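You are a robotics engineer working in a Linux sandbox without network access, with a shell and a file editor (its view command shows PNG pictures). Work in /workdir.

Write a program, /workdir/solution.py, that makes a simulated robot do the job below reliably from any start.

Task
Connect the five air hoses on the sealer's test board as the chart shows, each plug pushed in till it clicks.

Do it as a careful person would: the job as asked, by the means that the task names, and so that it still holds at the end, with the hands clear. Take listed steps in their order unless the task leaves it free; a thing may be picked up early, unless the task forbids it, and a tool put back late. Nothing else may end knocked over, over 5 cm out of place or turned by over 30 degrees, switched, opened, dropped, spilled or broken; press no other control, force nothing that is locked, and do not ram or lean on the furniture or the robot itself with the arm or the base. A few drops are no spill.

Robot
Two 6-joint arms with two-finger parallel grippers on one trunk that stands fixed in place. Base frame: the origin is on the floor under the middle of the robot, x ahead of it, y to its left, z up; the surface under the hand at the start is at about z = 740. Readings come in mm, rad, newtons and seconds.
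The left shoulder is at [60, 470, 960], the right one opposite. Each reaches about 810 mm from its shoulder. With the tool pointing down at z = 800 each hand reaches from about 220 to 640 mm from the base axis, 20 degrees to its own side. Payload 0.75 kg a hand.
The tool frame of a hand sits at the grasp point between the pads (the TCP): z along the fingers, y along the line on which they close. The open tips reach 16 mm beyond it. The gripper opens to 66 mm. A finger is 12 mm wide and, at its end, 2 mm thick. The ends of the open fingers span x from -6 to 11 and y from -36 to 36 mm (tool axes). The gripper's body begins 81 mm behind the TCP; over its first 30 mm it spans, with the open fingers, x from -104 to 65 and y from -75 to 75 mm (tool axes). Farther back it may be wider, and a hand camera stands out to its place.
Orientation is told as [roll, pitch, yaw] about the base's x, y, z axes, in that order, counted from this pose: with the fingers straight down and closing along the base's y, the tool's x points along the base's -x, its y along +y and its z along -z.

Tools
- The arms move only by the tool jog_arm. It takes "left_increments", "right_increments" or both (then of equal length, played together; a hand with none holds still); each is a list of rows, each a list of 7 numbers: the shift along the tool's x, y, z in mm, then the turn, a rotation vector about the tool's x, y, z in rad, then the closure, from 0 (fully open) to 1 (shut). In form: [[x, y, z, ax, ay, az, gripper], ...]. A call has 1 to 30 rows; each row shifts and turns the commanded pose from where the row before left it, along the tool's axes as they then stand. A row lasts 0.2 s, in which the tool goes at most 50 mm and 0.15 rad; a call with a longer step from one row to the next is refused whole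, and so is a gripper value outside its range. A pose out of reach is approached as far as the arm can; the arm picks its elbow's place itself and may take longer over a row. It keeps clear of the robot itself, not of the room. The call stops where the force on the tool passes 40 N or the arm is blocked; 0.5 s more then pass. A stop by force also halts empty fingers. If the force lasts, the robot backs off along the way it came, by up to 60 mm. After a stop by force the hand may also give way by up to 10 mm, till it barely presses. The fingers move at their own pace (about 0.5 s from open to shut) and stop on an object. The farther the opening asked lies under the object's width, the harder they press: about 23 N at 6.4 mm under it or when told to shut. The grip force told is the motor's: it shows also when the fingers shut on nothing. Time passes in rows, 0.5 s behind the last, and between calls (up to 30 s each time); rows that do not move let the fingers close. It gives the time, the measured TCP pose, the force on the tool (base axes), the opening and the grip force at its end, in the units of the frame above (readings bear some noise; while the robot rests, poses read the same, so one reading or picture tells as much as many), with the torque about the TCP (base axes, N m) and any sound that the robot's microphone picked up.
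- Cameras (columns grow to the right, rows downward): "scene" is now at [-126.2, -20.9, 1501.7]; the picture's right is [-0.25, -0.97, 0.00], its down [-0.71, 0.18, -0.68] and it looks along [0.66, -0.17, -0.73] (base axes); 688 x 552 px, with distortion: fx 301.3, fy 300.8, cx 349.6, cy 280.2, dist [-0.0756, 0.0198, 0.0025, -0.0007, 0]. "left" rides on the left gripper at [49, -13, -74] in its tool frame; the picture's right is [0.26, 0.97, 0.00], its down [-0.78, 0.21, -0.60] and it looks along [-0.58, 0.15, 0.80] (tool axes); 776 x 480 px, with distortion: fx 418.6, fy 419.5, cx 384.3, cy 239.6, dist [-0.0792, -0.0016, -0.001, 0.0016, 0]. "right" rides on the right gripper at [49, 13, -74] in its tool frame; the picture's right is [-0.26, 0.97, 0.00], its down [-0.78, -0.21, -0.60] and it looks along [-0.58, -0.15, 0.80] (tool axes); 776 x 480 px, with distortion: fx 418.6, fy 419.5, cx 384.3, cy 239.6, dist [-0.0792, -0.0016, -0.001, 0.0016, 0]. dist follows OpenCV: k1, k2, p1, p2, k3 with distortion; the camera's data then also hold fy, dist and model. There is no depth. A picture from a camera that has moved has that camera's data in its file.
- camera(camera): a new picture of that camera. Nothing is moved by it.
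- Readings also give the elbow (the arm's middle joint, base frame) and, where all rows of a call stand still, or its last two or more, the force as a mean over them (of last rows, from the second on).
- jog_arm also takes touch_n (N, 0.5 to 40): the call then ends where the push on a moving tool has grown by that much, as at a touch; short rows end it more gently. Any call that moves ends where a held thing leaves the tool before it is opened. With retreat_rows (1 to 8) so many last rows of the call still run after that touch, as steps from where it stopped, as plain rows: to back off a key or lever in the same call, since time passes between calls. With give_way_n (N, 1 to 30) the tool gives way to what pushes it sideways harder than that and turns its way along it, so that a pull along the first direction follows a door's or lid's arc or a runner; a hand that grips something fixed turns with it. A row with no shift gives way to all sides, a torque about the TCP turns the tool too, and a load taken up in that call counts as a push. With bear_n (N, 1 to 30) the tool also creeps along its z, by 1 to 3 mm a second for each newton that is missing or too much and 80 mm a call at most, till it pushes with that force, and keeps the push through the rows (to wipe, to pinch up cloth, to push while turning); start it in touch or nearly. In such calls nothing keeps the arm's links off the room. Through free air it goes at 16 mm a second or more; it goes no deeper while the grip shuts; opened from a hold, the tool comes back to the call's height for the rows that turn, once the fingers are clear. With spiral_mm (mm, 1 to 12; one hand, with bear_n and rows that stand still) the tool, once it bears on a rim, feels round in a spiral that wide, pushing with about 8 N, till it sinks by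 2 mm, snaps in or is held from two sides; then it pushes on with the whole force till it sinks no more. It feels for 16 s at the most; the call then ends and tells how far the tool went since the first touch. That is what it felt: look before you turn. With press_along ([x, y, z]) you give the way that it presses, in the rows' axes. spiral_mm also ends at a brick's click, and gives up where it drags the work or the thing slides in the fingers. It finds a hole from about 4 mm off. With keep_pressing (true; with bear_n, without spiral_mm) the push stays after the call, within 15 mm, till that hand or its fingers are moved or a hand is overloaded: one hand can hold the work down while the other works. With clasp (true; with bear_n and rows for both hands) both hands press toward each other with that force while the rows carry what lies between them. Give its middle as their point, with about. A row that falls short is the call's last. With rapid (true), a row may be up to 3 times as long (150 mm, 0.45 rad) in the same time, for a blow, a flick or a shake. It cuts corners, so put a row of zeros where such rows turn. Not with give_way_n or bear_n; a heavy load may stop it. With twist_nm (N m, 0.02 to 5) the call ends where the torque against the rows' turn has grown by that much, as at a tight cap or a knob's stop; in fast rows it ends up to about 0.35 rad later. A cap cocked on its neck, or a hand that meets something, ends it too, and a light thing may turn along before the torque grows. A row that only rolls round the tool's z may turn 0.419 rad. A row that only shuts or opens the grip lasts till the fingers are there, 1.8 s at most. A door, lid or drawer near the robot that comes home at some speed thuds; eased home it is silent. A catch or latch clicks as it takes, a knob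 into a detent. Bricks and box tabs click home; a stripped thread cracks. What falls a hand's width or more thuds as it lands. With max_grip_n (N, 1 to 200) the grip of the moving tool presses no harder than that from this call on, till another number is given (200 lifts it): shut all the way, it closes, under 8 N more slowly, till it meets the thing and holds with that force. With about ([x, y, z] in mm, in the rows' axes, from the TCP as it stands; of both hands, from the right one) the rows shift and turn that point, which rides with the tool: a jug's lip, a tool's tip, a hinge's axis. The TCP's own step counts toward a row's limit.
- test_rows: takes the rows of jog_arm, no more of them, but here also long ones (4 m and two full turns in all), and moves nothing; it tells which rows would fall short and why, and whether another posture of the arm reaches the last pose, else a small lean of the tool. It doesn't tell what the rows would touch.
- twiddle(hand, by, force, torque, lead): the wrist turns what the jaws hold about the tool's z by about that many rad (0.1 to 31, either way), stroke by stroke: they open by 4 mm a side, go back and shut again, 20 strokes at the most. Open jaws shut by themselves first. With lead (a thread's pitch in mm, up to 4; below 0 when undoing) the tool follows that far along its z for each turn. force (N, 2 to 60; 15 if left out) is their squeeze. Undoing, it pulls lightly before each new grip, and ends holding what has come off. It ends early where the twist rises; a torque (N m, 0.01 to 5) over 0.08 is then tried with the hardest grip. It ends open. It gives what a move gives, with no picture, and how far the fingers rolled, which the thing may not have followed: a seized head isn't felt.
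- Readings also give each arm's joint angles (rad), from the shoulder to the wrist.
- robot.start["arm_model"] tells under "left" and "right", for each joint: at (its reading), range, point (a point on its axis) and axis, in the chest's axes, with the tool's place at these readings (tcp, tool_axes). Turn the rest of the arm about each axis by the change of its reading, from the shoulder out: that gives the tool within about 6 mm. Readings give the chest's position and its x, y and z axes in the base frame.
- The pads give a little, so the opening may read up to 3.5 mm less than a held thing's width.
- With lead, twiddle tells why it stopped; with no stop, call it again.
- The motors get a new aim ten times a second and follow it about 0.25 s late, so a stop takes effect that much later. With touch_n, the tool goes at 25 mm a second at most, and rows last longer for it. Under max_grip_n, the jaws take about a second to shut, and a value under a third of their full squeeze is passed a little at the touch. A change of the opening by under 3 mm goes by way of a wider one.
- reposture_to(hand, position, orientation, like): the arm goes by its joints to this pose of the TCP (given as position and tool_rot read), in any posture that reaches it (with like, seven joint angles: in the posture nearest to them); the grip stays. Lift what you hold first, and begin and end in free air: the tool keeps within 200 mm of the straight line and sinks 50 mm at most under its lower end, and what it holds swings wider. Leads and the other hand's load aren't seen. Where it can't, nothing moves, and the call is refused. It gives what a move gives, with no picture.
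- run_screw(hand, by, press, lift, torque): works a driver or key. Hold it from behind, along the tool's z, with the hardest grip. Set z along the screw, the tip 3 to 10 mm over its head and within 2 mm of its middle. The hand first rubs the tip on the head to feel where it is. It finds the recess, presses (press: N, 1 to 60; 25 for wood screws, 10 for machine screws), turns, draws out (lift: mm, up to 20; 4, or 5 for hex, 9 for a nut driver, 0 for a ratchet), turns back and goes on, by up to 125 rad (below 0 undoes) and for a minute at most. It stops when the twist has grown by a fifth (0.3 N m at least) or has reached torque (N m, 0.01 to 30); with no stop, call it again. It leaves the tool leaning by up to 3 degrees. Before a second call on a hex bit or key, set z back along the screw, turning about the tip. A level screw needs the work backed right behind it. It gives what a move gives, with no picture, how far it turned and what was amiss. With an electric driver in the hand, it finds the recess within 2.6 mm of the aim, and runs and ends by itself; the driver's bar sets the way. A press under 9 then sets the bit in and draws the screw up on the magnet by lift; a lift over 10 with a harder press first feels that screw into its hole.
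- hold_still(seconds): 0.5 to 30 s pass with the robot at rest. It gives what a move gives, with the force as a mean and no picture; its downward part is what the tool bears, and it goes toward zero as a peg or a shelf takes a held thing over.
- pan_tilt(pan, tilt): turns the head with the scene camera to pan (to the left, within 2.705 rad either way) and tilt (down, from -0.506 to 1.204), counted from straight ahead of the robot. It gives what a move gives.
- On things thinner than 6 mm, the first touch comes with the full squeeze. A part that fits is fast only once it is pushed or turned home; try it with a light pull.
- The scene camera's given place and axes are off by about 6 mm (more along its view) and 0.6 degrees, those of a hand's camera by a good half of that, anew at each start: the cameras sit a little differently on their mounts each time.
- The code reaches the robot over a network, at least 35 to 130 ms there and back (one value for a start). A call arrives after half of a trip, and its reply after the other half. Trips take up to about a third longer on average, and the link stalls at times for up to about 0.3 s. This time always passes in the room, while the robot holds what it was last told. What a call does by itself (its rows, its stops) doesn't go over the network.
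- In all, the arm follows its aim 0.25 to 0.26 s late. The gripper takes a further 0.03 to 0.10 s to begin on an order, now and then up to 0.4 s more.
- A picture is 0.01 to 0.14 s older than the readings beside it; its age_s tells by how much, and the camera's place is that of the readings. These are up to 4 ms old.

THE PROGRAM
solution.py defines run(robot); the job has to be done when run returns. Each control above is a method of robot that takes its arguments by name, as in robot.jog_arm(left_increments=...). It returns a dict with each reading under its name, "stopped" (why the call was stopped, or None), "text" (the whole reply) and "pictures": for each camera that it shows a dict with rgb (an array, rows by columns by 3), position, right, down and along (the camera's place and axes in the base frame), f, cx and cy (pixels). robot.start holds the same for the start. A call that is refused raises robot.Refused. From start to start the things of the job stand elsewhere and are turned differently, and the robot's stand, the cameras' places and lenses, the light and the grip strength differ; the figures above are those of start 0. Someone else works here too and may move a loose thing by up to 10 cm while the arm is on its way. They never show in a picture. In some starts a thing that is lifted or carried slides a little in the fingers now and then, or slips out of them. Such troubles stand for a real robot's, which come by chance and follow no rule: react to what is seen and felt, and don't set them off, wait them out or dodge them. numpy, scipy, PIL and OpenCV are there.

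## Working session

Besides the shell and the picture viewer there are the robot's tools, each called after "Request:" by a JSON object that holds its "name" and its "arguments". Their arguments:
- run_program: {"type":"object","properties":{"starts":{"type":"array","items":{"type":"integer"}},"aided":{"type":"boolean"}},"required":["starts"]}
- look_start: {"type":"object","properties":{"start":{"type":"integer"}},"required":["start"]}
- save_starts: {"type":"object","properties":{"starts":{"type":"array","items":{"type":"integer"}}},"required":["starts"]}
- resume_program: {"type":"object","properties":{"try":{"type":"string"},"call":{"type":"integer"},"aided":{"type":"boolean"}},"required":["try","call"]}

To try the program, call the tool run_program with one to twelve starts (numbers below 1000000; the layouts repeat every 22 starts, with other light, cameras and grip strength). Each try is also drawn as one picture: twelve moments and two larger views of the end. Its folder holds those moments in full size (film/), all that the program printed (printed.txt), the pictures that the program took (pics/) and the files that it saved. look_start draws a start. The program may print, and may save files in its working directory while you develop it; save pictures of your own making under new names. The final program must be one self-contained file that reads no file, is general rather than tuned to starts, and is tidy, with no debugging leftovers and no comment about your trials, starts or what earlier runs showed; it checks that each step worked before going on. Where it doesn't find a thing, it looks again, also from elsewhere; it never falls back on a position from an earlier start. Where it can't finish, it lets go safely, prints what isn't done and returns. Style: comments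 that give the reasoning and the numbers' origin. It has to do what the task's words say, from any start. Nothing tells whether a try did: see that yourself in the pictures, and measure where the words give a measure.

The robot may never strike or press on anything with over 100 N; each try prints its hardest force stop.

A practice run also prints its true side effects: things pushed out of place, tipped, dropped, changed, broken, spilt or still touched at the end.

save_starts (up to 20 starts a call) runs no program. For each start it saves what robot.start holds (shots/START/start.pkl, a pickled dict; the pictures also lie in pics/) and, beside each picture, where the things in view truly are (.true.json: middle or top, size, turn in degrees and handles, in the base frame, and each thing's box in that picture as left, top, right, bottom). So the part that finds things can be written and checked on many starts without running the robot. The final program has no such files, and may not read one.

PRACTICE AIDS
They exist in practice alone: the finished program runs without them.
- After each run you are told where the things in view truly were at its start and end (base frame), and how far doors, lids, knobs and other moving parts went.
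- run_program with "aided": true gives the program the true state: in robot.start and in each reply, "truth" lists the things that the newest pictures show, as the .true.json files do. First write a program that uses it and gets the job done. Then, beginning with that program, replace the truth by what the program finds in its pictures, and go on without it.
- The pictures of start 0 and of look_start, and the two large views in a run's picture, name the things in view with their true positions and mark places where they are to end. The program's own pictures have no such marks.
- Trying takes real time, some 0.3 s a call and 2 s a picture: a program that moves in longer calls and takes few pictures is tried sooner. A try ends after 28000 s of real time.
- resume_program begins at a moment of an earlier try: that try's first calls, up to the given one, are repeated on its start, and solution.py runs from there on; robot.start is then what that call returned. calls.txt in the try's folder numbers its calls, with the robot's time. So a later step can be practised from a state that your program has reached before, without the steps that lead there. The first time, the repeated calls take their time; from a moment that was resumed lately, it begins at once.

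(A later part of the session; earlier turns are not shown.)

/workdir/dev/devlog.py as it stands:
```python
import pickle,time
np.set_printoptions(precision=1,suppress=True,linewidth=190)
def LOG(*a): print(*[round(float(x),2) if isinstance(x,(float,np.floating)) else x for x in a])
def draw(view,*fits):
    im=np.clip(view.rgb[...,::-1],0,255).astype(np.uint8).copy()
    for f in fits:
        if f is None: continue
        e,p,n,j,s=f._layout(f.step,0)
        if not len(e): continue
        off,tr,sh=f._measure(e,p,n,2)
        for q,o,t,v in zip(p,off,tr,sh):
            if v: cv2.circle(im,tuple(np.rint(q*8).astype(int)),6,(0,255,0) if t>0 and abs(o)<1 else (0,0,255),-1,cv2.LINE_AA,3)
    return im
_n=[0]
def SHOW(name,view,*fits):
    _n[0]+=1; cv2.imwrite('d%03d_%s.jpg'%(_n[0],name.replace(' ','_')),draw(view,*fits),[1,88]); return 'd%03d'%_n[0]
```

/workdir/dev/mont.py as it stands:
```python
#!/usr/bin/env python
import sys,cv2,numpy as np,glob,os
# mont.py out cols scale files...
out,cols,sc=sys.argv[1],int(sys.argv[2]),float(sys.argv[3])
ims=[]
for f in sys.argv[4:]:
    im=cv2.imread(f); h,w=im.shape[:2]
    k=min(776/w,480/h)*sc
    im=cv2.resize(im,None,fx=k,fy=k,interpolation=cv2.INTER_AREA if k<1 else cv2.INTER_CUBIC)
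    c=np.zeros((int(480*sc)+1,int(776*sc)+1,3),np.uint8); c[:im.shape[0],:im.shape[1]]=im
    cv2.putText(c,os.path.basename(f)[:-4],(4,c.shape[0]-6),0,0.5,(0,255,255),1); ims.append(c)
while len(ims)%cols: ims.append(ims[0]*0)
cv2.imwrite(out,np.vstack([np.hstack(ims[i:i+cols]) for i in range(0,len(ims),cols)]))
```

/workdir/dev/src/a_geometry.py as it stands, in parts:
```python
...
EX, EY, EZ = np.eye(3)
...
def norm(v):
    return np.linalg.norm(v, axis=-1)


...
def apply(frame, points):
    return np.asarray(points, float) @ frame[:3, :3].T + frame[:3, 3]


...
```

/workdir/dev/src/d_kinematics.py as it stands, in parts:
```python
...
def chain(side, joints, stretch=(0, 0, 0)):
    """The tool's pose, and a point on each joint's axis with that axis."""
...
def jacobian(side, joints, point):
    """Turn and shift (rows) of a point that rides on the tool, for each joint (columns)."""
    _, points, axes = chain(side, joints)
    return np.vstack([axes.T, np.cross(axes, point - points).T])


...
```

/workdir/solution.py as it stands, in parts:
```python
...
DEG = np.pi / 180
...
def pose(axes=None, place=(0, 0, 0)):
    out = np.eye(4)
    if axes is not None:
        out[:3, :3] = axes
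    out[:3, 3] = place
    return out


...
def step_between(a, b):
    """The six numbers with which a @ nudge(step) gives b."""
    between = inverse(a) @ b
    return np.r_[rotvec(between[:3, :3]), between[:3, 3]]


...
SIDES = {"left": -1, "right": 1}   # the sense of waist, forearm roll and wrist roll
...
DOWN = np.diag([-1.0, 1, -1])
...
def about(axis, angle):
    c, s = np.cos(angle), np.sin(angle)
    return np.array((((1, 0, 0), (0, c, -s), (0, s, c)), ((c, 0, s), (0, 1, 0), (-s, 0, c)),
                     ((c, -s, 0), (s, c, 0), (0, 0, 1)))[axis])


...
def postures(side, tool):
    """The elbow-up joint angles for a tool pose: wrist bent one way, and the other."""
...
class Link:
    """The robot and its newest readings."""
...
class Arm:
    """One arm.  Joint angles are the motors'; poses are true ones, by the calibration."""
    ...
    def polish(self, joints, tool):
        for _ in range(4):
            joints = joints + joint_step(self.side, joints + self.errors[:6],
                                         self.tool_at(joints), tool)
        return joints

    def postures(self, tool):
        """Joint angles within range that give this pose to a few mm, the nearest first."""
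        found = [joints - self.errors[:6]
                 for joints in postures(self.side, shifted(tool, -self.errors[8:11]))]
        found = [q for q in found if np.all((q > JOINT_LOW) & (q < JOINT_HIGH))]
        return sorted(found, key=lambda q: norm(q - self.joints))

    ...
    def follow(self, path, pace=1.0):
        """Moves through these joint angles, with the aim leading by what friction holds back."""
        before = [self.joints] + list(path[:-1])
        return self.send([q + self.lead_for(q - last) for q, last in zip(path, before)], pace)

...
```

```bash
cd /workdir && cat > dev/t14.py <<'E'
from lib import *
np.set_printoptions(precision=1)
log=pickle.load(open('/workdir/runs/007_start0/log.pkl','rb'))
D=[];T=[]
for az,pi,k,F,a,q,f,m in log:
    tool=chain('right',q)[0]; J=jacobian('right',q,tool[:3,3]); tau=-(J[:3].T@m+J[3:].T@f/1000)
    if k==0: q0=q; p0=apply(tool,16*EZ); print(az,pi,q*57)
    if k in(1,3,5,6,7,8,9,12,15): print(k,F,-np.array(f),'a-q',1e3*(a-q),'dq',1e3*(q-q0),'tau',tau,apply(tool,16*EZ)-p0)
    D.append(a-q);T.append(tau)
D=np.array(D);T=np.array(T)
for j in range(6):
        A=np.c_[D[:,j],np.ones(len(D))]; c=np.linalg.lstsq(A,T[:,j],rcond=None)[0]
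        print('  j',j,'K %.1f off %.2f res %.2f  std tau %.2f'%(c[0],c[1],np.std(T[:,j]-A@c),T[:,j].std()),'range',T[:,j].min().round(2),T[:,j].max().round(2), D[:,j].std())
E
cd dev && python t14.py
```

```text
0 0 [ 25.2  20.3 130.5   5.3  29.2  26.3]
1 [ 1.9  0.3 -6. ] [ 4.8  1.3 -1.6] a-q [-1.1  6.8  0.6 -2.4 -6.9  1.1] dq [-0.2  0.2 -1.1  1.6  2.7 -1.5] tau [-0.3 -0.3 -1.9 -0.  -0.8  0. ] [-0.1  0.1  0.1]
3 [  3.9   2.8 -12. ] [ 3.4  0.7 -6. ] a-q [  2.5  12.5  -1.8  -4.5 -12.4   5.8] dq [-1.8  0.4 -1.4  5.2  1.9 -6.2] tau [-0.2  0.9 -1.  -0.1 -1.  -0. ] [0.2 0.1 0.1]
5 [ -1.9   0.1 -18. ] [ -5.8  -2.8 -14.7] a-q [ 4.8 31.2 12.  -8.7 10.5  9.1] dq [-3.8 -2.3  4.3  8.5 -7.3 -9.5] tau [ 0.   5.8  5.1 -0.1  1.3  0. ] [ 0.3 -0.3  0.1]
6 [ -7.   -0.7 -20. ] [-13.7  -3.8 -18.2] a-q [ 4.8 40.  24.9  1.4 21.6 -1.3] dq [-1.4 -2.6  4.8 -0.6 -7.5  0.9] tau [0.8 8.5 9.2 0.1 2.9 0. ] [ 0.2 -0.6  0.1]
7 [ -3.7  -2.2 -20. ] [ -8.4  -3.3 -15.7] a-q [ 0.3 37.4 19.6 -1.2 16.2 -1.6] dq [-1.1 -2.6  4.6 -0.6 -7.4  1.2] tau [ 0.3  6.6  6.5 -0.2  1.8 -0.1] [ 0.2 -0.5  0.1]
8 [ -1.6  -0.9 -20. ] [ -5.4  -0.6 -14. ] a-q [ 0.5 34.3 14.5 -1.6  9.8 -2.8] dq [-1.1 -2.2  3.8  0.3 -6.3  2.4] tau [0.5 5.5 4.6 0.1 1.2 0.1] [ 0.2 -0.4  0.1]
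9 [  1.2   3.1 -20. ] [  0.9   4.2 -14.1] a-q [ 3.4 29.   5.4  0.6 -0.9  2.2] dq [-0.5 -1.6  2.5  1.  -4.5 -2.6] tau [ 1.   3.8  0.9  0.4 -0.4  0. ] [ 0.2 -0.1  0.1]
12 [  0   0 -12] [ 1.2  2.  -8.5] a-q [-0.3 18.7  7.7  0.3  0.5 -1.1] dq [-0.1 -0.6  0.5 -0.9 -0.8  0.7] tau [ 0.4  2.3  0.5  0.1 -0.2  0. ] [ 0.1 -0.1  0.1]
15 [0 0 0] [ 3.3  2.3 -0. ] a-q [-3.3 -0.1  2.4  2.9 -3.9 -5.9] dq [ 2.9  0.2 -2.6 -3.   4.   5.6] tau [ 0.2 -0.6 -1.7  0.1 -0.6  0. ] [-0.   0.7  0.3]
40 30 [  19.4   18.7  149.4  154.5   22.5 -167.7]
1 [-2.2 -2.8 -6. ] [-2.5 -1.2 -4.7] a-q [ -3.   15.4  13.4   7.8  -7.4 -10.9] dq [ 1.1  0.4 -0.1  4.1 -3.1 -2. ] tau [-0.   2.2  2.2 -0.1 -1.2 -0. ] [-0.3 -0.3 -0.4]
3 [ -3.   -0.6 -12. ] [-10.5  -1.6  -6.6] a-q [  1.6  26.3  19.1  14.2  -9.5 -23.3] dq [ 0.2 -0.8 -0.7 -4.3 -6.  10.4] tau [ 1.   4.6  6.4 -0.5 -2.6  0. ] [-0.6 -0.3 -0.3]
5 [  0.6   1.1 -18. ] [ -3.5  -1.2 -13.8] a-q [ -0.1  33.1  13.4   9.1  -6.6 -16.1] dq [ 1.7 -2.3  0.6  1.4 -8.8  3.2] tau [ 0.1  4.9  3.8 -0.2 -1.8  0. ] [-1.1 -0.7 -0.4]
6 [ -2.   -0.4 -20. ] [ -8.5  -2.4 -17. ] a-q [ -0.5  39.1  21.8   7.8 -14.7 -15.5] dq [ 1.8 -1.9  0.8  2.  -8.2  2.6] tau [ 0.5  7.2  6.9 -0.4 -3.2  0. ] [-1.2 -0.7 -0.5]
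7 [  2.4   4.5 -20. ] [  0.5   3.1 -15.5] a-q [  1.7  33.    8.3   2.   -2.5 -13.8] dq [ 3.7 -1.9  0.8  7.4 -8.6  0.9] tau [ 0.9  4.6  1.9 -0.3 -1.2 -0. ] [-1.2 -0.5 -0.5]
8 [ -3.8   4.5 -20. ] [ -5.2   2.4 -20.6] a-q [  7.5  39.2  21.7   0.4 -10.4 -11. ] dq [ 2.3 -2.   1.1  5.4 -8.4 -1.9] tau [ 1.4  7.3  5.2 -0.5 -2.5  0.1] [-1.2 -0.8 -0.5]
9 [  4.    2.3 -20. ] [  2.1   4.3 -18.6] a-q [ -5.8  31.9   5.4 -11.9  -3.1  -1.5] dq [  7.   -1.7   1.6  23.4  -8.7 -11.4] tau [ 0.9  5.2  1.5 -0.2 -1.3  0.1] [-1.1 -0.6 -0.6]
12 [  0   0 -12] [  1.4   4.1 -16.8] a-q [-5.3 24.3 10.1 -7.4 -1.7 -5.2] dq [ 5.9 -2.1  1.1 18.6 -9.2 -7.7] tau [ 1.   4.5  1.2 -0.3 -0.9  0. ] [-1.  -0.6 -0.5]
15 [0 0 0] [ 0.8  0.3 -1.1] a-q [ -8.4   4.5  -0.5 -11.1   7.4  -3.4] dq [ 8.9 -1.6  1.5 23.  -4.5 -9.5] tau [-0.1  0.  -0.4  0.1  0.2  0. ] [-0.9  0.5 -0.1]
0 35 [ 39.6  21.4 148.1  53.9 -27.7 -10. ]
1 [ 1.1 -3.6 -6. ] [-1.8 -2.3 -4.1] a-q [-5.8  8.3 13.2  2.   5.7 -6.8] dq [-0.8  1.3 10.8  0.8 -2.9 11.8] tau [-0.4  1.7  1.8  0.3  0.5 -0. ] [-3.6 -3.9 -1.6]
3 [ -3.9   1.2 -12. ] [ -4.6   2.1 -17.4] a-q [ 6.  18.2 17.7  4.2 23.9 -5.8] dq [-2.5  1.  11.8 -4.  -2.8 10.7] tau [1.2 5.5 3.2 0.1 2.7 0. ] [-3.6 -4.2 -1.6]
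5 [ -3.6  -2.  -18. ] [-11.1  -2.4 -17. ] a-q [ 3.7 30.2 26.5  9.4 24.9 -0.5] dq [-4.9 -0.  11.5 -5.5  0.6  5.4] tau [ 0.8  7.1  6.9  0.7  3.5 -0. ] [-3.5 -4.3 -1.6]
6 [ -1.3  -3.5 -20. ] [-11.5  -5.4 -14.1] a-q [ 0.2 33.6 24.4 14.2 22.8 -4.7] dq [-4.9 -1.3 13.1 -9.2  0.6  9.7] tau [-0.   6.9  7.7  1.   3.2 -0. ] [-3.8 -4.3 -1.4]
7 [  5.2  -1.5 -20. ] [  2.8   0.9 -18. ] a-q [ -5.   26.9  14.7 -17.    7.1  22.8] dq [ -1.1  -1.5   7.7  18.5   6.3 -17.8] tau [-0.2  4.7  1.   0.1  1.5  0. ] [-4.  -3.9 -1.6]
8 [  1.   -0.8 -20. ] [-4.6 -2.6 -3. ] a-q [-0.7 28.6 18.4 -7.9 19.   9.7] dq [-1.7 -0.1 10.8  9.8  1.8 -4.8] tau [-0.1  1.5  2.4  0.4  0.6  0.1] [-4.3 -4.6 -1.8]
9 [  4.8   4.  -20. ] [  0.1   6.6 -14.1] a-q [  2.2  23.1   4.2 -19.9  13.3  14.6] dq [-0.2 -1.2 10.7 16.2  4.1 -9.6] tau [ 1.8  3.2 -0.2 -0.4  2.   0. ] [-4.8 -4.5 -1.8]
12 [  0   0 -12] [-5.6 -2.  -6. ] a-q [ -0.8  19.   12.9 -18.4   9.3  23.3] dq [  0.2  -2.3  11.3  18.7   4.4 -18.3] tau [0.2 3.1 3.6 0.4 1.7 0. ] [-5.  -4.6 -1.6]
15 [0 0 0] [ 3.1  1.5 -1.7] a-q [ -4.6   1.    6.  -34.3  -5.   30.8] dq [  4.   -2.2  10.2  33.1   4.7 -25.8] tau [ 0.  -0.3 -1.4 -0.2 -0.3  0. ] [-5.5 -4.5 -1.7]
90 35 [   3.6   25.   136.2   75.4   39.  -149.6]
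1 [ 5.5 -4.  -6. ] [ 5.1  2.2 -6.1] a-q [ -8.1   2.9  -8.6  -2.3 -18.9  -0.7] dq [-1.   0.2 -0.5  1.2 -0.4  3.2] tau [-0.2  0.6 -1.8  0.5 -1.   0. ] [ 0.5 -0.3  0. ]
3 [  0.1   6.  -12. ] [ -0.8   9.9 -11.3] a-q [10.  17.4  4.2 -9.7 -4.7 -0.2] dq [-0.9 -0.6  0.8  3.6 -1.2  2.7] tau [ 2.8  3.4  1.4 -0.   0.4  0.1] [ 0.4 -0.3  0.1]
5 [ -1.1  -3.3 -18. ] [ -5.1  -0.9 -18.6] a-q [ -2.3  29.2   7.7 -29.1 -21.5  12.2] dq [-0.9 -1.7  5.  15.2 -4.8 -9.8] tau [ 0.4  6.5  4.4 -1.3 -1.9  0.1] [ 0.5 -0.5  0. ]
6 [ -3.8   1.9 -20. ] [ -9.2   0.5 -19.5] a-q [  6.2  35.5  15.3 -25.  -12.9   9.6] dq [ 0.  -2.6  3.8  9.2 -5.3 -7.1] tau [ 1.5  7.6  6.4 -1.7 -1.   0.1] [ 0.4 -0.5  0.1]
7 [  1.7   3.9 -20. ] [ -2.9   1.6 -14.9] a-q [  4.7  29.2   3.4 -15.8 -15.2  -0.1] dq [ 0.2 -2.2  2.9  7.5 -4.8  2.6] tau [ 0.8  5.   3.  -0.8 -1.3  0.1] [ 0.5 -0.4  0.1]
8 [ -2.3   5.1 -20. ] [ -5.7   3.5 -17. ] a-q [  9.3  33.4  12.1 -20.7  -9.6  -1.3] dq [ 0.2 -2.3  3.   8.  -4.9  3.8] tau [ 1.9  6.2  4.5 -1.2 -0.7  0.1] [ 0.5 -0.4  0.1]
9 [ -0.9   4.7 -20. ] [ -3.6   4.4 -17.8] a-q [  7.8  31.9   9.  -19.  -11.4  -1.3] dq [ 0.2 -2.3  3.   7.9 -4.9  3.8] tau [ 1.8  5.9  3.5 -0.9 -1.  -0. ] [ 0.5 -0.4  0.1]
12 [  0   0 -12] [ -0.6   4.7 -16. ] a-q [ -2.1  19.9   6.3  -6.   -8.8 -13.7] dq [ 2.7 -2.6 -0.1 -2.7 -6.2 16.2] tau [ 1.3  4.7  1.9 -0.4 -1.   0. ] [ 0.4 -0.3 -0.1]
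15 [0 0 0] [ 0.4 -0.2 -1.2] a-q [-3.2  1.3  1.9 -7.  -0.4  3.3] dq [ 3.8 -1.6 -2.5  3.2 -0.7 -0.8] tau [-0.1  0.3  0.   0.   0.   0. ] [1.3 1.2 0.8]
40 -15 [ 27.3  27.  118.7   0.4  49.8  -8. ]
1 [-4.  -4.2 -6. ] [-9.7 -4.9 -8.9] a-q [-2.7 15.1 15.9 -3.   6.2 -0.1] dq [-0.1 -0.5  0.6 -0.  -0.  -0.1] tau [0.  4.8 5.7 0.  1.5 0. ] [-0.1 -0.1  0.1]
3 [ -0.5  -3.2 -12. ] [ -1.5  -3.7 -12.3] a-q [-3.3 18.7 13.1 -5.9 -6.1  3.4] dq [-0.7  0.8 -1.7  1.6  1.1 -3.6] tau [-0.8  4.2  2.6 -0.4 -0.2  0. ] [0.3 0.2 0. ]
5 [ -2.1   1.9 -18. ] [ -3.3  -0.8 -20.7] a-q [  4.7  26.2  14.9   3.  -12.6   3.3] dq [-0.9  1.3 -2.3  1.3  2.3 -3.5] tau [ 0.2  6.8  3.6  0.1 -0.6  0. ] [0.3 0.1 0. ]
6 [ -6.8   1.2 -20. ] [ -9.2  -3.4 -21.3] a-q [ 6.5 36.5 21.9  7.2  1.   2. ] dq [-0.4 -1.3  1.8 -0.3 -3.5 -2.2] tau [0.3 8.6 6.9 0.2 0.9 0.1] [ 0.2 -0.1 -0. ]
7 [ -1.7   0.3 -20. ] [  0.4  -0.  -17.1] a-q [ 1.5 31.9 13.   2.  -7.5  1.6] dq [ 0.1 -1.1  1.4 -0.2 -3.3 -1.9] tau [-0.1  5.2  1.9 -0.  -0.8  0. ] [ 0.2  0.1 -0. ]
8 [ -0.2   0.6 -20. ] [  0.6   2.2 -17.5] a-q [  0.8  30.3   9.7   1.3 -10.5   1.6] dq [ 0.1 -1.1  1.4 -0.2 -3.3 -1.9] tau [ 0.5  4.9  1.2  0.2 -1.3 -0. ] [ 0.2  0.1 -0. ]
9 [  2.1  -2.3 -20. ] [  5.   -0.4 -15.9] a-q [ -4.8  29.4   8.2  -4.8 -12.2   1.5] dq [ 0.3 -1.   1.2 -0.1 -3.1 -1.7] tau [-0.8  4.1  0.  -0.4 -1.5  0. ] [ 0.2  0.2 -0. ]
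12 [  0   0 -12] [  0.4   1.6 -16.5] a-q [-0.2 18.6  5.7  0.3 -5.5  1.6] dq [ 0.1 -1.1  1.4 -0.2 -3.2 -1.9] tau [ 0.3  4.8  1.5  0.2 -1.   0.1] [ 0.2  0.1 -0. ]
15 [0 0 0] [-2.  -0.   0.7] a-q [-1.6 -0.5  4.4  0.3 -4.9  0.1] dq [ 1.5  0.3 -3.6 -0.2  3.3 -0.3] tau [ 0.2 -0.1  0.5  0.2  0.2  0.1] [0.6 0.8 0.5]
  j 0 K 109.1 off 0.47 res 0.61  std tau 0.76 range -1.09 2.82 0.00417802182566116
  j 1 K 186.6 off -0.13 res 1.06  std tau 2.43 range -0.63 8.6 0.011695042428073102
  j 2 K 327.7 off -0.91 res 1.31  std tau 2.72 range -2.85 9.2 0.007280877415180609
  j 3 K 18.6 off -0.01 res 0.40  std tau 0.44 range -1.7 0.96 0.010188883008351551
  j 4 K 120.0 off 0.03 res 0.68  std tau 1.48 range -3.18 3.48 0.010991686396789978
  j 5 K -0.1 off 0.02 res 0.05  std tau 0.05 range -0.16 0.13 0.010514494661714965
```

```bash
cd /workdir && head -n 48 runs/006_start0/calls.txt | tr '\n' ';'; python - <<'E'
import json,glob,numpy as np
for s in range(22):
    f=glob.glob('/workdir/shots/%d/pics/*scene*.true.json'%s)[0]
    t=json.load(open(f))
    if s==0: print(str(t)[:600])
    it=t if isinstance(t,list) else t.get('things')
    P={}
    for e in it:
        if 'plug' in e['name']: P.setdefault(e['name'].split()[0],[]).append(e['middle'][:2])
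    A=np.array([p for v in P.values() for p in v]); d=np.linalg.norm(A[:,None]-A,axis=2)+1e3*np.eye(len(A))
    ch=[e['middle'][:2] for e in it if 'chart' in e['name']]
    print(s,' '.join(k[:3]+str([tuple(map(int,p)) for p in v]).replace(' ','') for k,v in P.items()),'min',int(d.min()),ch)
E
```

```text
1 0.1 s camera;2 0.2 s camera;3 3.3 s jog_arm;4 4.7 s jog_arm;5 4.8 s camera;6 7.3 s jog_arm;7 7.3 s camera;8 11.4 s jog_arm;9 11.5 s camera;10 13.8 s jog_arm;11 13.9 s camera;12 16.3 s jog_arm;13 16.4 s camera;14 20.3 s jog_arm;15 20.4 s camera;16 24.8 s jog_arm;17 26.1 s jog_arm;18 26.2 s camera;19 27.2 s jog_arm;20 27.3 s camera;21 28.2 s jog_arm;22 29.0 s jog_arm;23 30.2 s jog_arm;24 31.0 s jog_arm;25 31.1 s camera;26 32.1 s jog_arm;27 32.1 s camera;28 34.4 s jog_arm;29 34.4 s camera;30 41.1 s jog_arm;31 42.1 s jog_arm;32 42.2 s camera;33 42.3 s camera;34 43.5 s jog_arm;35 43.6 s camera;36 44.5 s jog_arm;37 45.3 s jog_arm;38 46.0 s jog_arm;39 46.8 s jog_arm;40 47.6 s jog_arm;41 48.4 s jog_arm;42 49.2 s jog_arm;43 50.0 s jog_arm;44 50.8 s jog_arm;45 51.6 s jog_arm;46 52.4 s jog_arm;47 53.2 s jog_arm;48 54.0 s jog_arm;{'time_s': 0.0, 'things': [{'name': 'black air hose', 'centre': [381.0, -165.0, 744.0], 'corners': [[376.0, -38.0, 747.0], [385.0, -292.0, 747.0], [385.0, -292.0, 747.0], [376.0, -38.0, 747.0]], 'top_z': 747.0, 'box': [311, 312, 391, 333]}, {'name': 'black hose plug', 'centre': [376.0, -17.0, 747.0], 'size': [14.0, 14.0, 46.0], 'yaw': 117.0, 'tilt': 90, 'foot_top_z': [740.0, 754.0], 'box': [296, 332, 312, 338]}, {'name': 'black hose plug', 'centre': [386.0, -313.0, 747.0], 'size': [14.0, 14.0, 46.0], 'yaw': 102.0, 'tilt': 90, 'foot_top_z': [740.0, 754.0], 'box': [390, 308, 405, 314]}, {'name':Traceback (most recent call last):
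  File "<stdin>", line 9, in <module>
KeyError: 'middle'
```

```bash
cd /workdir && python - <<'E'
import cv2,glob,numpy as np
ims=[]
for s in list(range(24)):
    im=cv2.imread(glob.glob('/workdir/shots/%d/pics/*scene*.png'%s)[0])[130:480,90:600]
    im=cv2.resize(im,None,fx=.72,fy=.72,interpolation=cv2.INTER_AREA); cv2.putText(im,str(s),(3,16),0,.6,(0,255,255),2); ims.append(im)
cv2.imwrite('tmp/a.png',np.vstack([np.hstack(ims[i:i+4]) for i in range(0,24,4)]))
E
```

```text
(no output)
```

View /workdir/tmp/a.png

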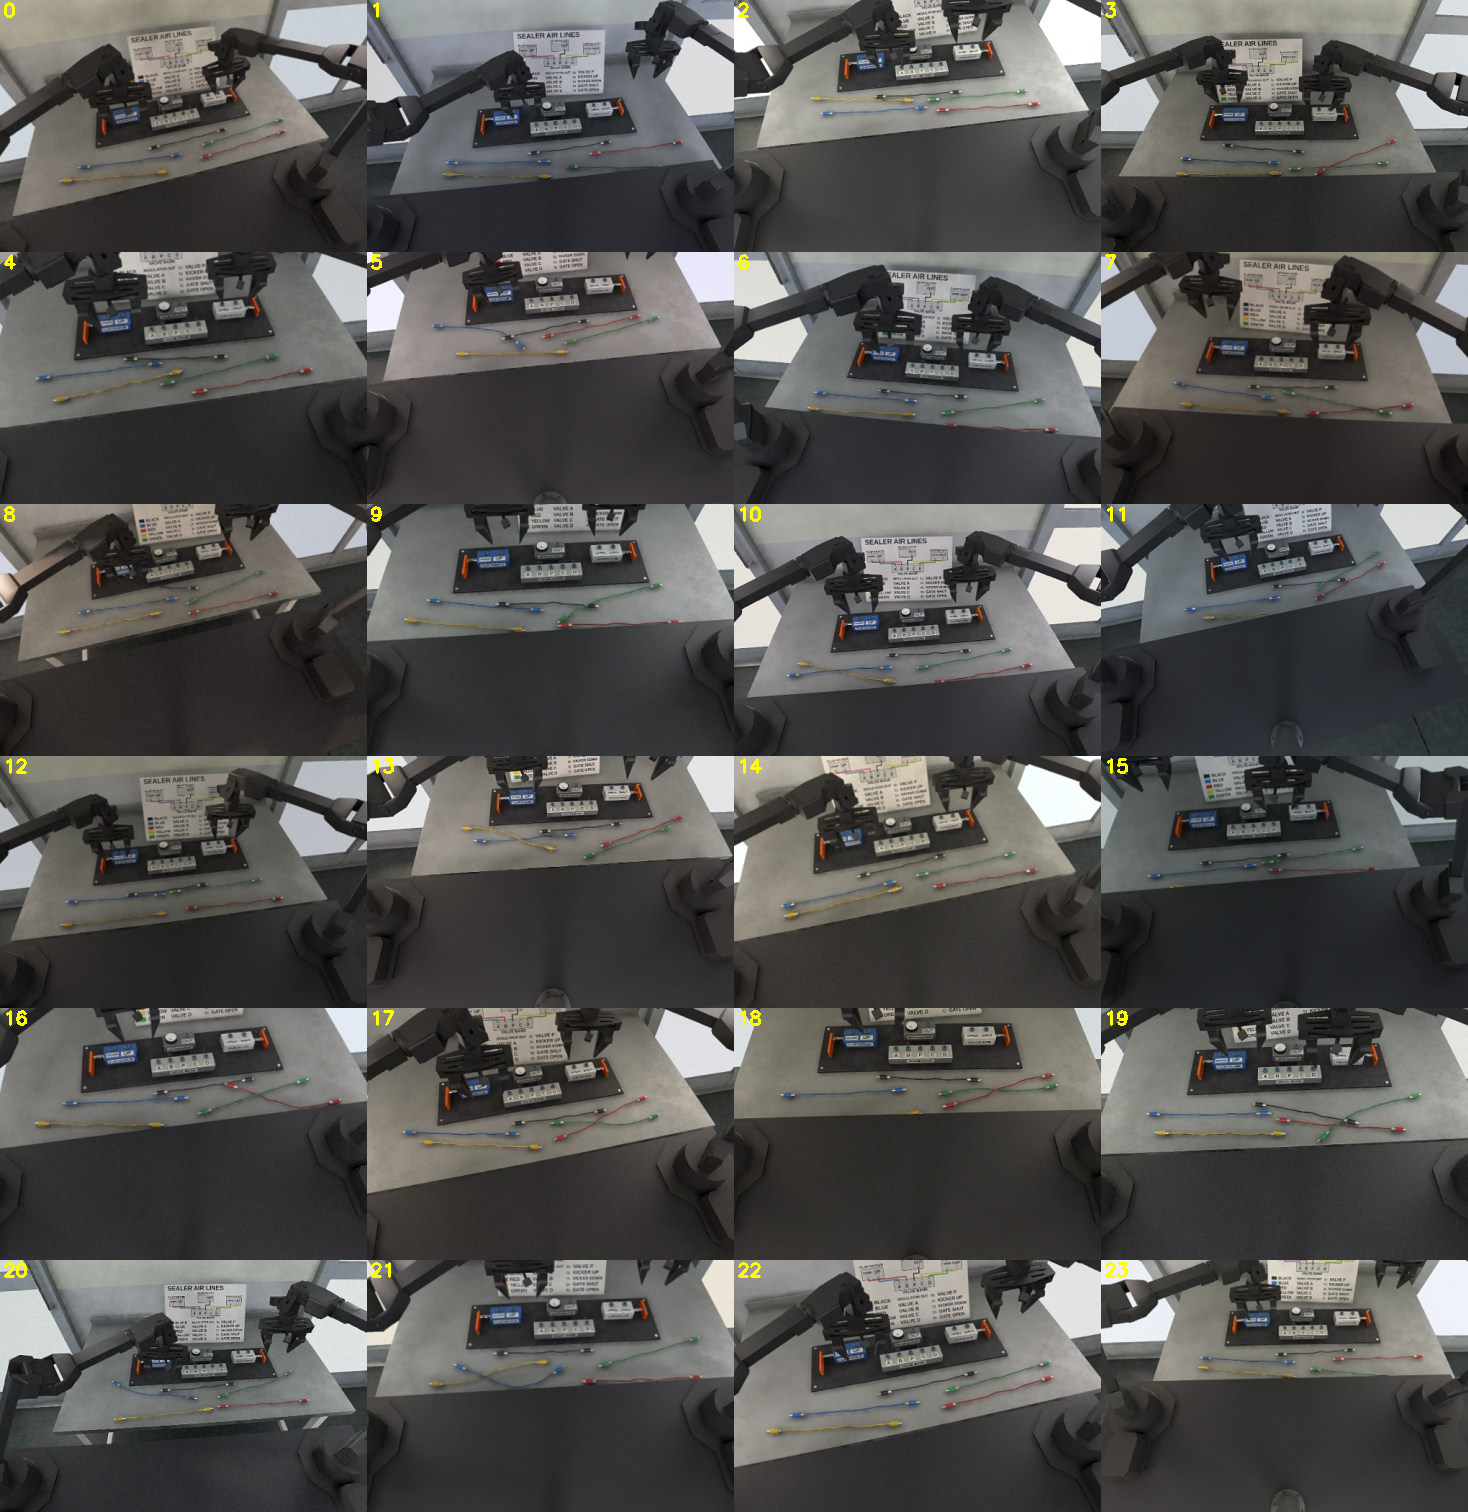

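```bash
cd /workdir && python - <<'E'
import json,glob,numpy as np
for s in range(22):
    f=glob.glob('/workdir/shots/%d/pics/*scene*.true.json'%s)[0]
    it=json.load(open(f))['things']
    P={}
    for e in it:
        if 'plug' in e['name']: P.setdefault(e['name'].split()[0],[]).append(e['centre'][:2])
    A=np.array([p for v in P.values() for p in v]); d=np.linalg.norm(A[:,None]-A,axis=2)+1e3*np.eye(len(A))
    ch=[e['centre'][:2] for e in it if 'chart' in e['name']]
    print(s,' '.join(k[:3]+str([tuple(map(int,p)) for p in v]).replace(' ','')[1:-1] for k,v in P.items()),'min',int(d.min()),ch[0])
E
cat > dev/exp5.py <<'E'
def facing(az,pitch): return about(2,az*DEG)@about(1,-pitch*DEG)@DOWN
def go(arm,T,pace=1):
    q=arm.polish(arm.postures(T)[0],T)
    ok=arm.follow([arm.joints+s*(q-arm.joints) for s in (.25,.5,.75,1)],pace)
def run(robot):
    link=Link(robot); arms={h:Arm(link,h) for h in SIDES}; log=[]
    for h,a in arms.items(): go(a,pose(facing(0,0),[330,-470*SIDES[h],1000]))
    log.append(('scene',None,None,robot.camera(camera='scene')['pictures']['scene']))
    for h,a in arms.items():
        s=SIDES[h]
        for p,az,pi in [([330,-470,1020],0,-25),([330,-250,1020],0,-25),([330,-50,1020],0,-25),([420,-280,930],20,-10),([440,-250,880],70,10),([430,-230,860],0,35),([450,-250,860],60,40),([400,-180,880],30,-15),([350,-200,930],30,-50),([330,-150,880],70,-35),([300,-150,880],90,0),([330,-470,1000],0,0)]:
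            T=pose(facing(az*s,pi),np.multiply(p,[1,s,1]))
            if not a.postures(T): print('no',p); continue
            go(a,T); log.append((h,a.joints,a.told_mount,robot.camera(camera=h)['pictures'][h]))
    a=arms['right']
    for p in ([260,-200,760],[230,-200,760],[200,-200,760],[170,-200,760],[130,-100,760]):
        st=step_between(a.aim,pose(facing(0,0),np.array(p)+[0,0,200]))
        r=robot.test_rows(right_increments=[[*map(float,st[3:]),*map(float,st[:3]),0],[0,0,200,0,0,0,0]]); print(p,r['text'][:400])
    pickle.dump(log,open('log.pkl','wb'))
E
cat dev/src/*.py dev/devlog.py dev/exp5.py > solution.py
```

```text
0 bla(376,-17),(386,-313) blu(357,256),(319,-98) red(283,-204),(307,-560) yel(316,321),(260,-31) gre(339,-232),(368,-587) min 62 [760.0, -200.0]
1 bla(333,19),(347,-277) blu(323,336),(292,-19) red(303,-219),(310,-575) yel(275,337),(230,-16) gre(257,-119) min 48 [740.0, -137.0]Traceback (most recent call last):
  File "<stdin>", line 10, in <module>
IndexError: list index out of range
```

Request:
{"name": "run_program", "arguments": {"starts": [15,8,12,5]}}

```text
start 15: the program ran to its end; ended at 56 s after 50 calls; force stops 0; side effects: none; picture: runs/008_start15/film.png
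truly, at the start (base frame, mm): black air hose middle [315.0, 109.0, 744.0]; black hose plug middle [311.0, 257.0, 747.0], turned 117.0 degrees; black hose plug middle [319.0, -39.0, 747.0], turned 101.0 degrees; blue air hose middle [279.0, 266.0, 743.0]; blue hose plug middle [274.0, 444.0, 747.0], turned 101.0 degrees; blue hose plug middle [284.0, 88.0, 747.0], turned 125.0 degrees; red air hose middle [242.0, -180.0, 743.0]; red hose plug middle [257.0, -3.0, 747.0], turned 103.0 degrees; red hose plug middle [227.0, -358.0, 747.0], turned 105.0 degrees; yellow hose plug middle [220.0, 351.0, 747.0], turned 113.0 degrees; green air hose middle [308.0, -152.0, 743.0]; green hose plug middle [292.0, 26.0, 747.0], turned 109.0 degrees; green hose plug middle [323.0, -329.0, 747.0], turned 112.0 degrees
truly, at the end (base frame, mm): black air hose middle [315.0, 109.0, 744.0]; black hose plug middle [311.0, 257.0, 747.0], turned 117.0 degrees; black hose plug middle [319.0, -39.0, 747.0], turned 101.0 degrees; blue air hose middle [279.0, 266.0, 743.0]; blue hose plug middle [274.0, 444.0, 747.0], turned 101.0 degrees; blue hose plug middle [284.0, 88.0, 747.0], turned 125.0 degrees; red air hose middle [242.0, -180.0, 743.0]; red hose plug middle [257.0, -3.0, 747.0], turned 103.0 degrees; red hose plug middle [227.0, -358.0, 747.0], turned 105.0 degrees; yellow hose plug middle [220.0, 351.0, 747.0], turned 113.0 degrees; green air hose middle [308.0, -152.0, 743.0]; green hose plug middle [292.0, 26.0, 747.0], turned 109.0 degrees; green hose plug middle [323.0, -329.0, 747.0], turned 112.0 degrees
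no [330, -50, 1020]
no [350, -200, 930]
no [330, -50, 1020]
no [350, -200, 930]
[260, -200, 760] every row is in reach
[230, -200, 760] every row is in reach
[200, -200, 760] right hand would fall short: row 2 (row 2: the arm would meet the robot's body; short by 28.0 mm and 0.0 rad; no clear posture reaches the last pose from here; it does with the tool turned by [-0.192, 0.192, 0.0] rad about the base axes)
[170, -200, 760] right hand would fall short: row 2 (row 2: the arm would meet the robot's body; short by 88.0 mm and 0.0 rad; no clear posture reaches the last pose from here)
[130, -100, 760] right hand would fall short: row 2 (row 2: the arm would meet the robot's body; short by 87.0 mm and 0.0 rad; no clear posture reaches the last pose from here)

start 8: the program ran to its end; ended at 58 s after 50 calls; force stops 0; side effects: none; picture: runs/008_start8/film.png
truly, at the start (base frame, mm): black air hose middle [483.0, -72.0, 749.0]; black hose plug middle [562.0, 51.0, 755.0], turned 142.0 degrees; black hose plug middle [431.0, -210.0, 747.0], turned -17.0 degrees; blue air hose middle [414.0, 70.0, 743.0]; blue hose plug middle [429.0, 247.0, 747.0], turned 102.0 degrees; blue hose plug middle [401.0, -107.0, 747.0], turned 119.0 degrees; red air hose middle [315.0, -352.0, 743.0]; red hose plug middle [314.0, -174.0, 747.0], turned 108.0 degrees; red hose plug middle [317.0, -530.0, 747.0], turned 110.0 degrees; yellow air hose middle [352.0, 146.0, 743.0]; yellow hose plug middle [358.0, 324.0, 747.0], turned 112.0 degrees; yellow hose plug middle [347.0, -32.0, 747.0], turned 100.0 degrees; green air hose middle [405.0, -355.0, 743.0]; green hose plug middle [367.0, -181.0, 747.0], turned 117.0 degrees; green hose plug middle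 [444.0, -529.0, 747.0], turned 119.0 degrees
truly, at the end (base frame, mm): black air hose middle [483.0, -72.0, 749.0]; black hose plug middle [562.0, 51.0, 755.0], turned 142.0 degrees; black hose plug middle [431.0, -210.0, 747.0], turned -17.0 degrees; blue air hose middle [414.0, 70.0, 743.0]; blue hose plug middle [429.0, 247.0, 747.0], turned 102.0 degrees; blue hose plug middle [401.0, -107.0, 747.0], turned 119.0 degrees; red air hose middle [315.0, -352.0, 743.0]; red hose plug middle [314.0, -174.0, 747.0], turned 108.0 degrees; red hose plug middle [317.0, -530.0, 747.0], turned 110.0 degrees; yellow air hose middle [352.0, 146.0, 743.0]; yellow hose plug middle [358.0, 324.0, 747.0], turned 112.0 degrees; yellow hose plug middle [347.0, -32.0, 747.0], turned 100.0 degrees; green air hose middle [405.0, -355.0, 743.0]; green hose plug middle [367.0, -181.0, 747.0], turned 117.0 degrees; green hose plug middle [444.0, -529.0, 747.0], turned 119.0 degrees
no [330, -50, 1020]
no [350, -200, 930]
no [330, -50, 1020]
no [350, -200, 930]
[260, -200, 760] every row is in reach
[230, -200, 760] every row is in reach
[200, -200, 760] right hand would fall short: row 2 (row 2: the arm would meet the robot's body; short by 28.0 mm and 0.0 rad; no clear posture reaches the last pose from here; it does with the tool turned by [-0.192, 0.192, 0.0] rad about the base axes)
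[170, -200, 760] right hand would fall short: row 2 (row 2: the arm would meet the robot's body; short by 92.0 mm and 0.0 rad; no clear posture reaches the last pose from here)
[130, -100, 760] right hand would fall short: row 2 (row 2: the arm would meet the robot's body; short by 91.0 mm and 0.0 rad; no clear posture reaches the last pose from here)

start 12: the program ran to its end; ended at 54 s after 50 calls; force stops 0; side effects: none; picture: runs/008_start12/film.png
truly, at the start (base frame, mm): black air hose middle [369.0, 0.0, 744.0]; black hose plug middle [365.0, 148.0, 747.0], turned 114.0 degrees; black hose plug middle [373.0, -148.0, 747.0], turned 101.0 degrees; blue air hose middle [358.0, 210.0, 743.0]; blue hose plug middle [365.0, 388.0, 747.0], turned 98.0 degrees; blue hose plug middle [350.0, 33.0, 747.0], turned 119.0 degrees; red air hose middle [267.0, -260.0, 743.0]; red hose plug middle [272.0, -82.0, 747.0], turned 106.0 degrees; red hose plug middle [263.0, -438.0, 747.0], turned 108.0 degrees; yellow air hose middle [265.0, 212.0, 743.0]; yellow hose plug middle [266.0, 390.0, 747.0], turned 114.0 degrees; yellow hose plug middle [265.0, 34.0, 747.0], turned 101.0 degrees; green air hose middle [360.0, -207.0, 743.0]; green hose plug middle [357.0, -29.0, 747.0], turned 105.0 degrees; green hose plug middle [363.0, -385.0, 747.0], turned 108.0 degrees; air line chart middle [762.0, -134.0, 873.0], turned -92.0 degrees
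truly, at the end (base frame, mm): black air hose middle [369.0, 0.0, 744.0]; black hose plug middle [365.0, 148.0, 747.0], turned 114.0 degrees; black hose plug middle [373.0, -148.0, 747.0], turned 101.0 degrees; blue air hose middle [358.0, 210.0, 743.0]; blue hose plug middle [365.0, 388.0, 747.0], turned 98.0 degrees; blue hose plug middle [350.0, 33.0, 747.0], turned 119.0 degrees; red air hose middle [267.0, -260.0, 743.0]; red hose plug middle [272.0, -82.0, 747.0], turned 106.0 degrees; red hose plug middle [263.0, -438.0, 747.0], turned 108.0 degrees; yellow air hose middle [265.0, 212.0, 743.0]; yellow hose plug middle [266.0, 390.0, 747.0], turned 114.0 degrees; yellow hose plug middle [265.0, 34.0, 747.0], turned 101.0 degrees; green air hose middle [360.0, -207.0, 743.0]; green hose plug middle [357.0, -29.0, 747.0], turned 105.0 degrees; green hose plug middle [363.0, -385.0, 747.0], turned 108.0 degrees
no [330, -50, 1020]
no [350, -200, 930]
no [330, -50, 1020]
no [350, -200, 930]
[260, -200, 760] every row is in reach
[230, -200, 760] every row is in reach
[200, -200, 760] right hand would fall short: row 2 (row 2: the arm would meet the robot's body; short by 26.0 mm and 0.0 rad; no clear posture reaches the last pose from here; it does with the tool turned by [-0.192, 0.192, 0.0] rad about the base axes)
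[170, -200, 760] right hand would fall short: row 2 (row 2: the arm would meet the robot's body; short by 89.0 mm and 0.0 rad; no clear posture reaches the last pose from here)
[130, -100, 760] right hand would fall short: row 2 (row 2: the arm would meet the robot's body; short by 88.0 mm and 0.0 rad; no clear posture reaches the last pose from here)

start 5: the program ran to its end; ended at 53 s after 50 calls; force stops 0; side effects: none; picture: runs/008_start5/film.png
truly, at the start (base frame, mm): black air hose middle [380.0, -47.0, 745.0]; black hose plug middle [352.0, 98.0, 752.0], turned 18.0 degrees; black hose plug middle [398.0, -194.0, 747.0], turned 140.0 degrees; blue air hose middle [402.0, 200.0, 743.0]; blue hose plug middle [442.0, 372.0, 747.0], turned -11.0 degrees; blue hose plug middle [314.0, 53.0, 748.0], turned 125.0 degrees; red air hose middle [372.0, -225.0, 743.0]; red hose plug middle [346.0, -49.0, 747.0], turned 116.0 degrees; red hose plug middle [399.0, -401.0, 747.0], turned 118.0 degrees; yellow air hose middle [287.0, 87.0, 743.0]; yellow hose plug middle [304.0, 264.0, 747.0], turned 109.0 degrees; yellow hose plug middle [270.0, -90.0, 747.0], turned 96.0 degrees; green air hose middle [347.0, -303.0, 743.0]; green hose plug middle [311.0, -129.0, 747.0], turned 116.0 degrees; green hose plug middle [383.0, -477.0, 747.0], turned 118.0 degrees
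truly, at the end (base frame, mm): black air hose middle [380.0, -47.0, 745.0]; black hose plug middle [352.0, 98.0, 752.0], turned 18.0 degrees; black hose plug middle [398.0, -194.0, 747.0], turned 140.0 degrees; blue air hose middle [402.0, 200.0, 743.0]; blue hose plug middle [442.0, 372.0, 747.0], turned -11.0 degrees; blue hose plug middle [314.0, 53.0, 748.0], turned 125.0 degrees; red air hose middle [372.0, -225.0, 743.0]; red hose plug middle [346.0, -49.0, 747.0], turned 116.0 degrees; red hose plug middle [399.0, -401.0, 747.0], turned 118.0 degrees; yellow air hose middle [287.0, 87.0, 743.0]; yellow hose plug middle [304.0, 264.0, 747.0], turned 109.0 degrees; yellow hose plug middle [270.0, -90.0, 747.0], turned 96.0 degrees; green air hose middle [347.0, -303.0, 743.0]; green hose plug middle [311.0, -129.0, 747.0], turned 116.0 degrees; green hose plug middle [383.0, -477.0, 747.0], turned 118.0 degrees
no [330, -50, 1020]
no [350, -200, 930]
no [330, -50, 1020]
no [350, -200, 930]
[260, -200, 760] every row is in reach
[230, -200, 760] every row is in reach
[200, -200, 760] right hand would fall short: row 2 (row 2: the arm would meet the robot's body; short by 25.0 mm and 0.0 rad; no clear posture reaches the last pose from here; it does with the tool turned by [-0.192, 0.192, 0.0] rad about the base axes)
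[170, -200, 760] right hand would fall short: row 2 (row 2: the arm would meet the robot's body; short by 91.0 mm and 0.0 rad; no clear posture reaches the last pose from here)
[130, -100, 760] right hand would fall short: row 2 (row 2: the arm would meet the robot's body; short by 91.0 mm and 0.0 rad; no clear posture reaches the last pose from here)
```

```bash
cd /workdir && cat > dev/exp6.py <<'E'
def facing(az,pitch): return about(2,az*DEG)@about(1,-pitch*DEG)@DOWN
def run(robot):
    import re
    link=Link(robot); a=Arm(link,'right'); L=Arm(link,'left')
    L.follow([L.postures(pose(facing(0,0),[330,470,1000]))[0]])
    for g in (0.6,):
      for az,pi,lean in ((90,0,0),(90,-33,0),(90,0,15),(0,0,0),(0,30,0),(90,-15,0)):
        out=[]
        for x in (130,200,210,220,230,240,250,260,270):
            R=about(1,lean*DEG)@facing(az,pi)
            st=step_between(a.aim,pose(R,[x,-180,950]))
            r=robot.test_rows(right_increments=[[*map(float,st[3:]),*map(float,st[:3]),g],[*map(float,R.T@[0,0,-250]),0,0,0,g]])
            m=re.search(r'short by ([\d.]+)',r['text']); out.append((x,700+int(float(m.group(1))) if m else 0))
        print(az,pi,lean,out)
    for z in (760,790,815,830):
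        R=facing(0,0); st=step_between(a.aim,pose(R,[300,-100,z]))
        r=robot.test_rows(right_increments=[[*map(float,st[3:]),*map(float,st[:3]),g],[*map(float,R.T@[-200,0,0]),0,0,0,g]]); print(z,r['text'][60:130])
E
cat dev/src/*.py dev/devlog.py dev/exp6.py > solution.py; ls runs/008_start15/pics | grep png | tr '\n' ' '; R=runs/008_start15/pics; F=($(ls $R/*.png)); dev/mont.py tmp/a.png 3 0.62 ${F[@]:2:12}
```

```text
000_left.png 000_right.png 000_scene.png 001_left.png 002_right.png 006_scene.png 008_left.png 010_left.png 013_left.png 015_left.png 018_left.png 020_left.png 023_left.png 025_left.png 027_left.png 030_left.png 032_right.png 034_right.png 037_right.png 039_right.png 042_right.png 044_right.png 047_right.png 049_right.png 051_right.png 054_right.png 
```

Request:
{"name": "run_program", "arguments": {"starts": [18]}}

```text
start 18: the program ran to its end; ended at 12 s after 61 calls; force stops 0; side effects: none; picture: runs/009_start18/film.png
truly, at the start (base frame, mm): black air hose middle [348.0, -55.0, 744.0]; black hose plug middle [357.0, 93.0, 747.0], turned 111.0 degrees; black hose plug middle [339.0, -202.0, 747.0], turned 96.0 degrees; blue air hose middle [304.0, 219.0, 743.0]; blue hose plug middle [300.0, 397.0, 747.0], turned 101.0 degrees; blue hose plug middle [307.0, 41.0, 747.0], turned 124.0 degrees; red air hose middle [303.0, -284.0, 744.0]; red hose plug middle [248.0, -115.0, 747.0], turned 13.0 degrees; red hose plug middle [351.0, -454.0, 747.0], turned -173.0 degrees; yellow air hose middle [216.0, 170.0, 743.0]; yellow hose plug middle [210.0, 348.0, 747.0], turned 116.0 degrees; yellow hose plug middle [222.0, -8.0, 747.0], turned 103.0 degrees; green air hose middle [301.0, -280.0, 744.0];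 green hose plug middle [291.0, -103.0, 747.0], turned 12.0 degrees; green hose plug middle [309.0, -457.0, 747.0], turned -169.0 degrees
truly, at the end (base frame, mm): black air hose middle [348.0, -55.0, 744.0]; black hose plug middle [357.0, 93.0, 747.0], turned 111.0 degrees; black hose plug middle [339.0, -202.0, 747.0], turned 96.0 degrees; blue air hose middle [304.0, 219.0, 743.0]; blue hose plug middle [300.0, 397.0, 747.0], turned 101.0 degrees; blue hose plug middle [307.0, 41.0, 747.0], turned 124.0 degrees; red air hose middle [303.0, -284.0, 744.0]; red hose plug middle [248.0, -115.0, 747.0], turned 13.0 degrees; red hose plug middle [351.0, -454.0, 747.0], turned -173.0 degrees; yellow air hose middle [216.0, 170.0, 743.0]; yellow hose plug middle [210.0, 348.0, 747.0], turned 116.0 degrees; yellow hose plug middle [222.0, -8.0, 747.0], turned 103.0 degrees; green air hose middle [301.0, -280.0, 744.0]; green hose plug middle [291.0, -103.0, 747.0], turned 12.0 degrees; green hose plug middle [309.0, -457.0, 747.0], turned -169.0 degrees
90 0 0 [(130, 849), (200, 848), (210, 846), (220, 821), (230, 799), (240, 759), (250, 755), (260, 0), (270, 0)]
90 -33 0 [(130, 848), (200, 847), (210, 844), (220, 828), (230, 813), (240, 779), (250, 775), (260, 0), (270, 0)]
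90 0 15 [(130, 857), (200, 839), (210, 838), (220, 790), (230, 0), (240, 0), (250, 0), (260, 0), (270, 0)]
0 0 0 [(130, 850), (200, 789), (210, 762), (220, 762), (230, 761), (240, 0), (250, 0), (260, 0), (270, 0)]
0 30 0 [(130, 853), (200, 822), (210, 811), (220, 808), (230, 800), (240, 800), (250, 800), (260, 798), (270, 793)]
90 -15 0 [(130, 849), (200, 848), (210, 846), (220, 824), (230, 804), (240, 765), (250, 762), (260, 0), (270, 0)]
760 t the robot's body; short by 130.0 mm and 0.0 rad; no clear posture re
790 t the robot's body; short by 97.0 mm and 0.0 rad; no clear posture rea
815 t the robot's body; short by 90.0 mm and 0.0 rad; no clear posture rea
830 t the robot's body; short by 88.0 mm and 0.0 rad; no clear posture rea
```

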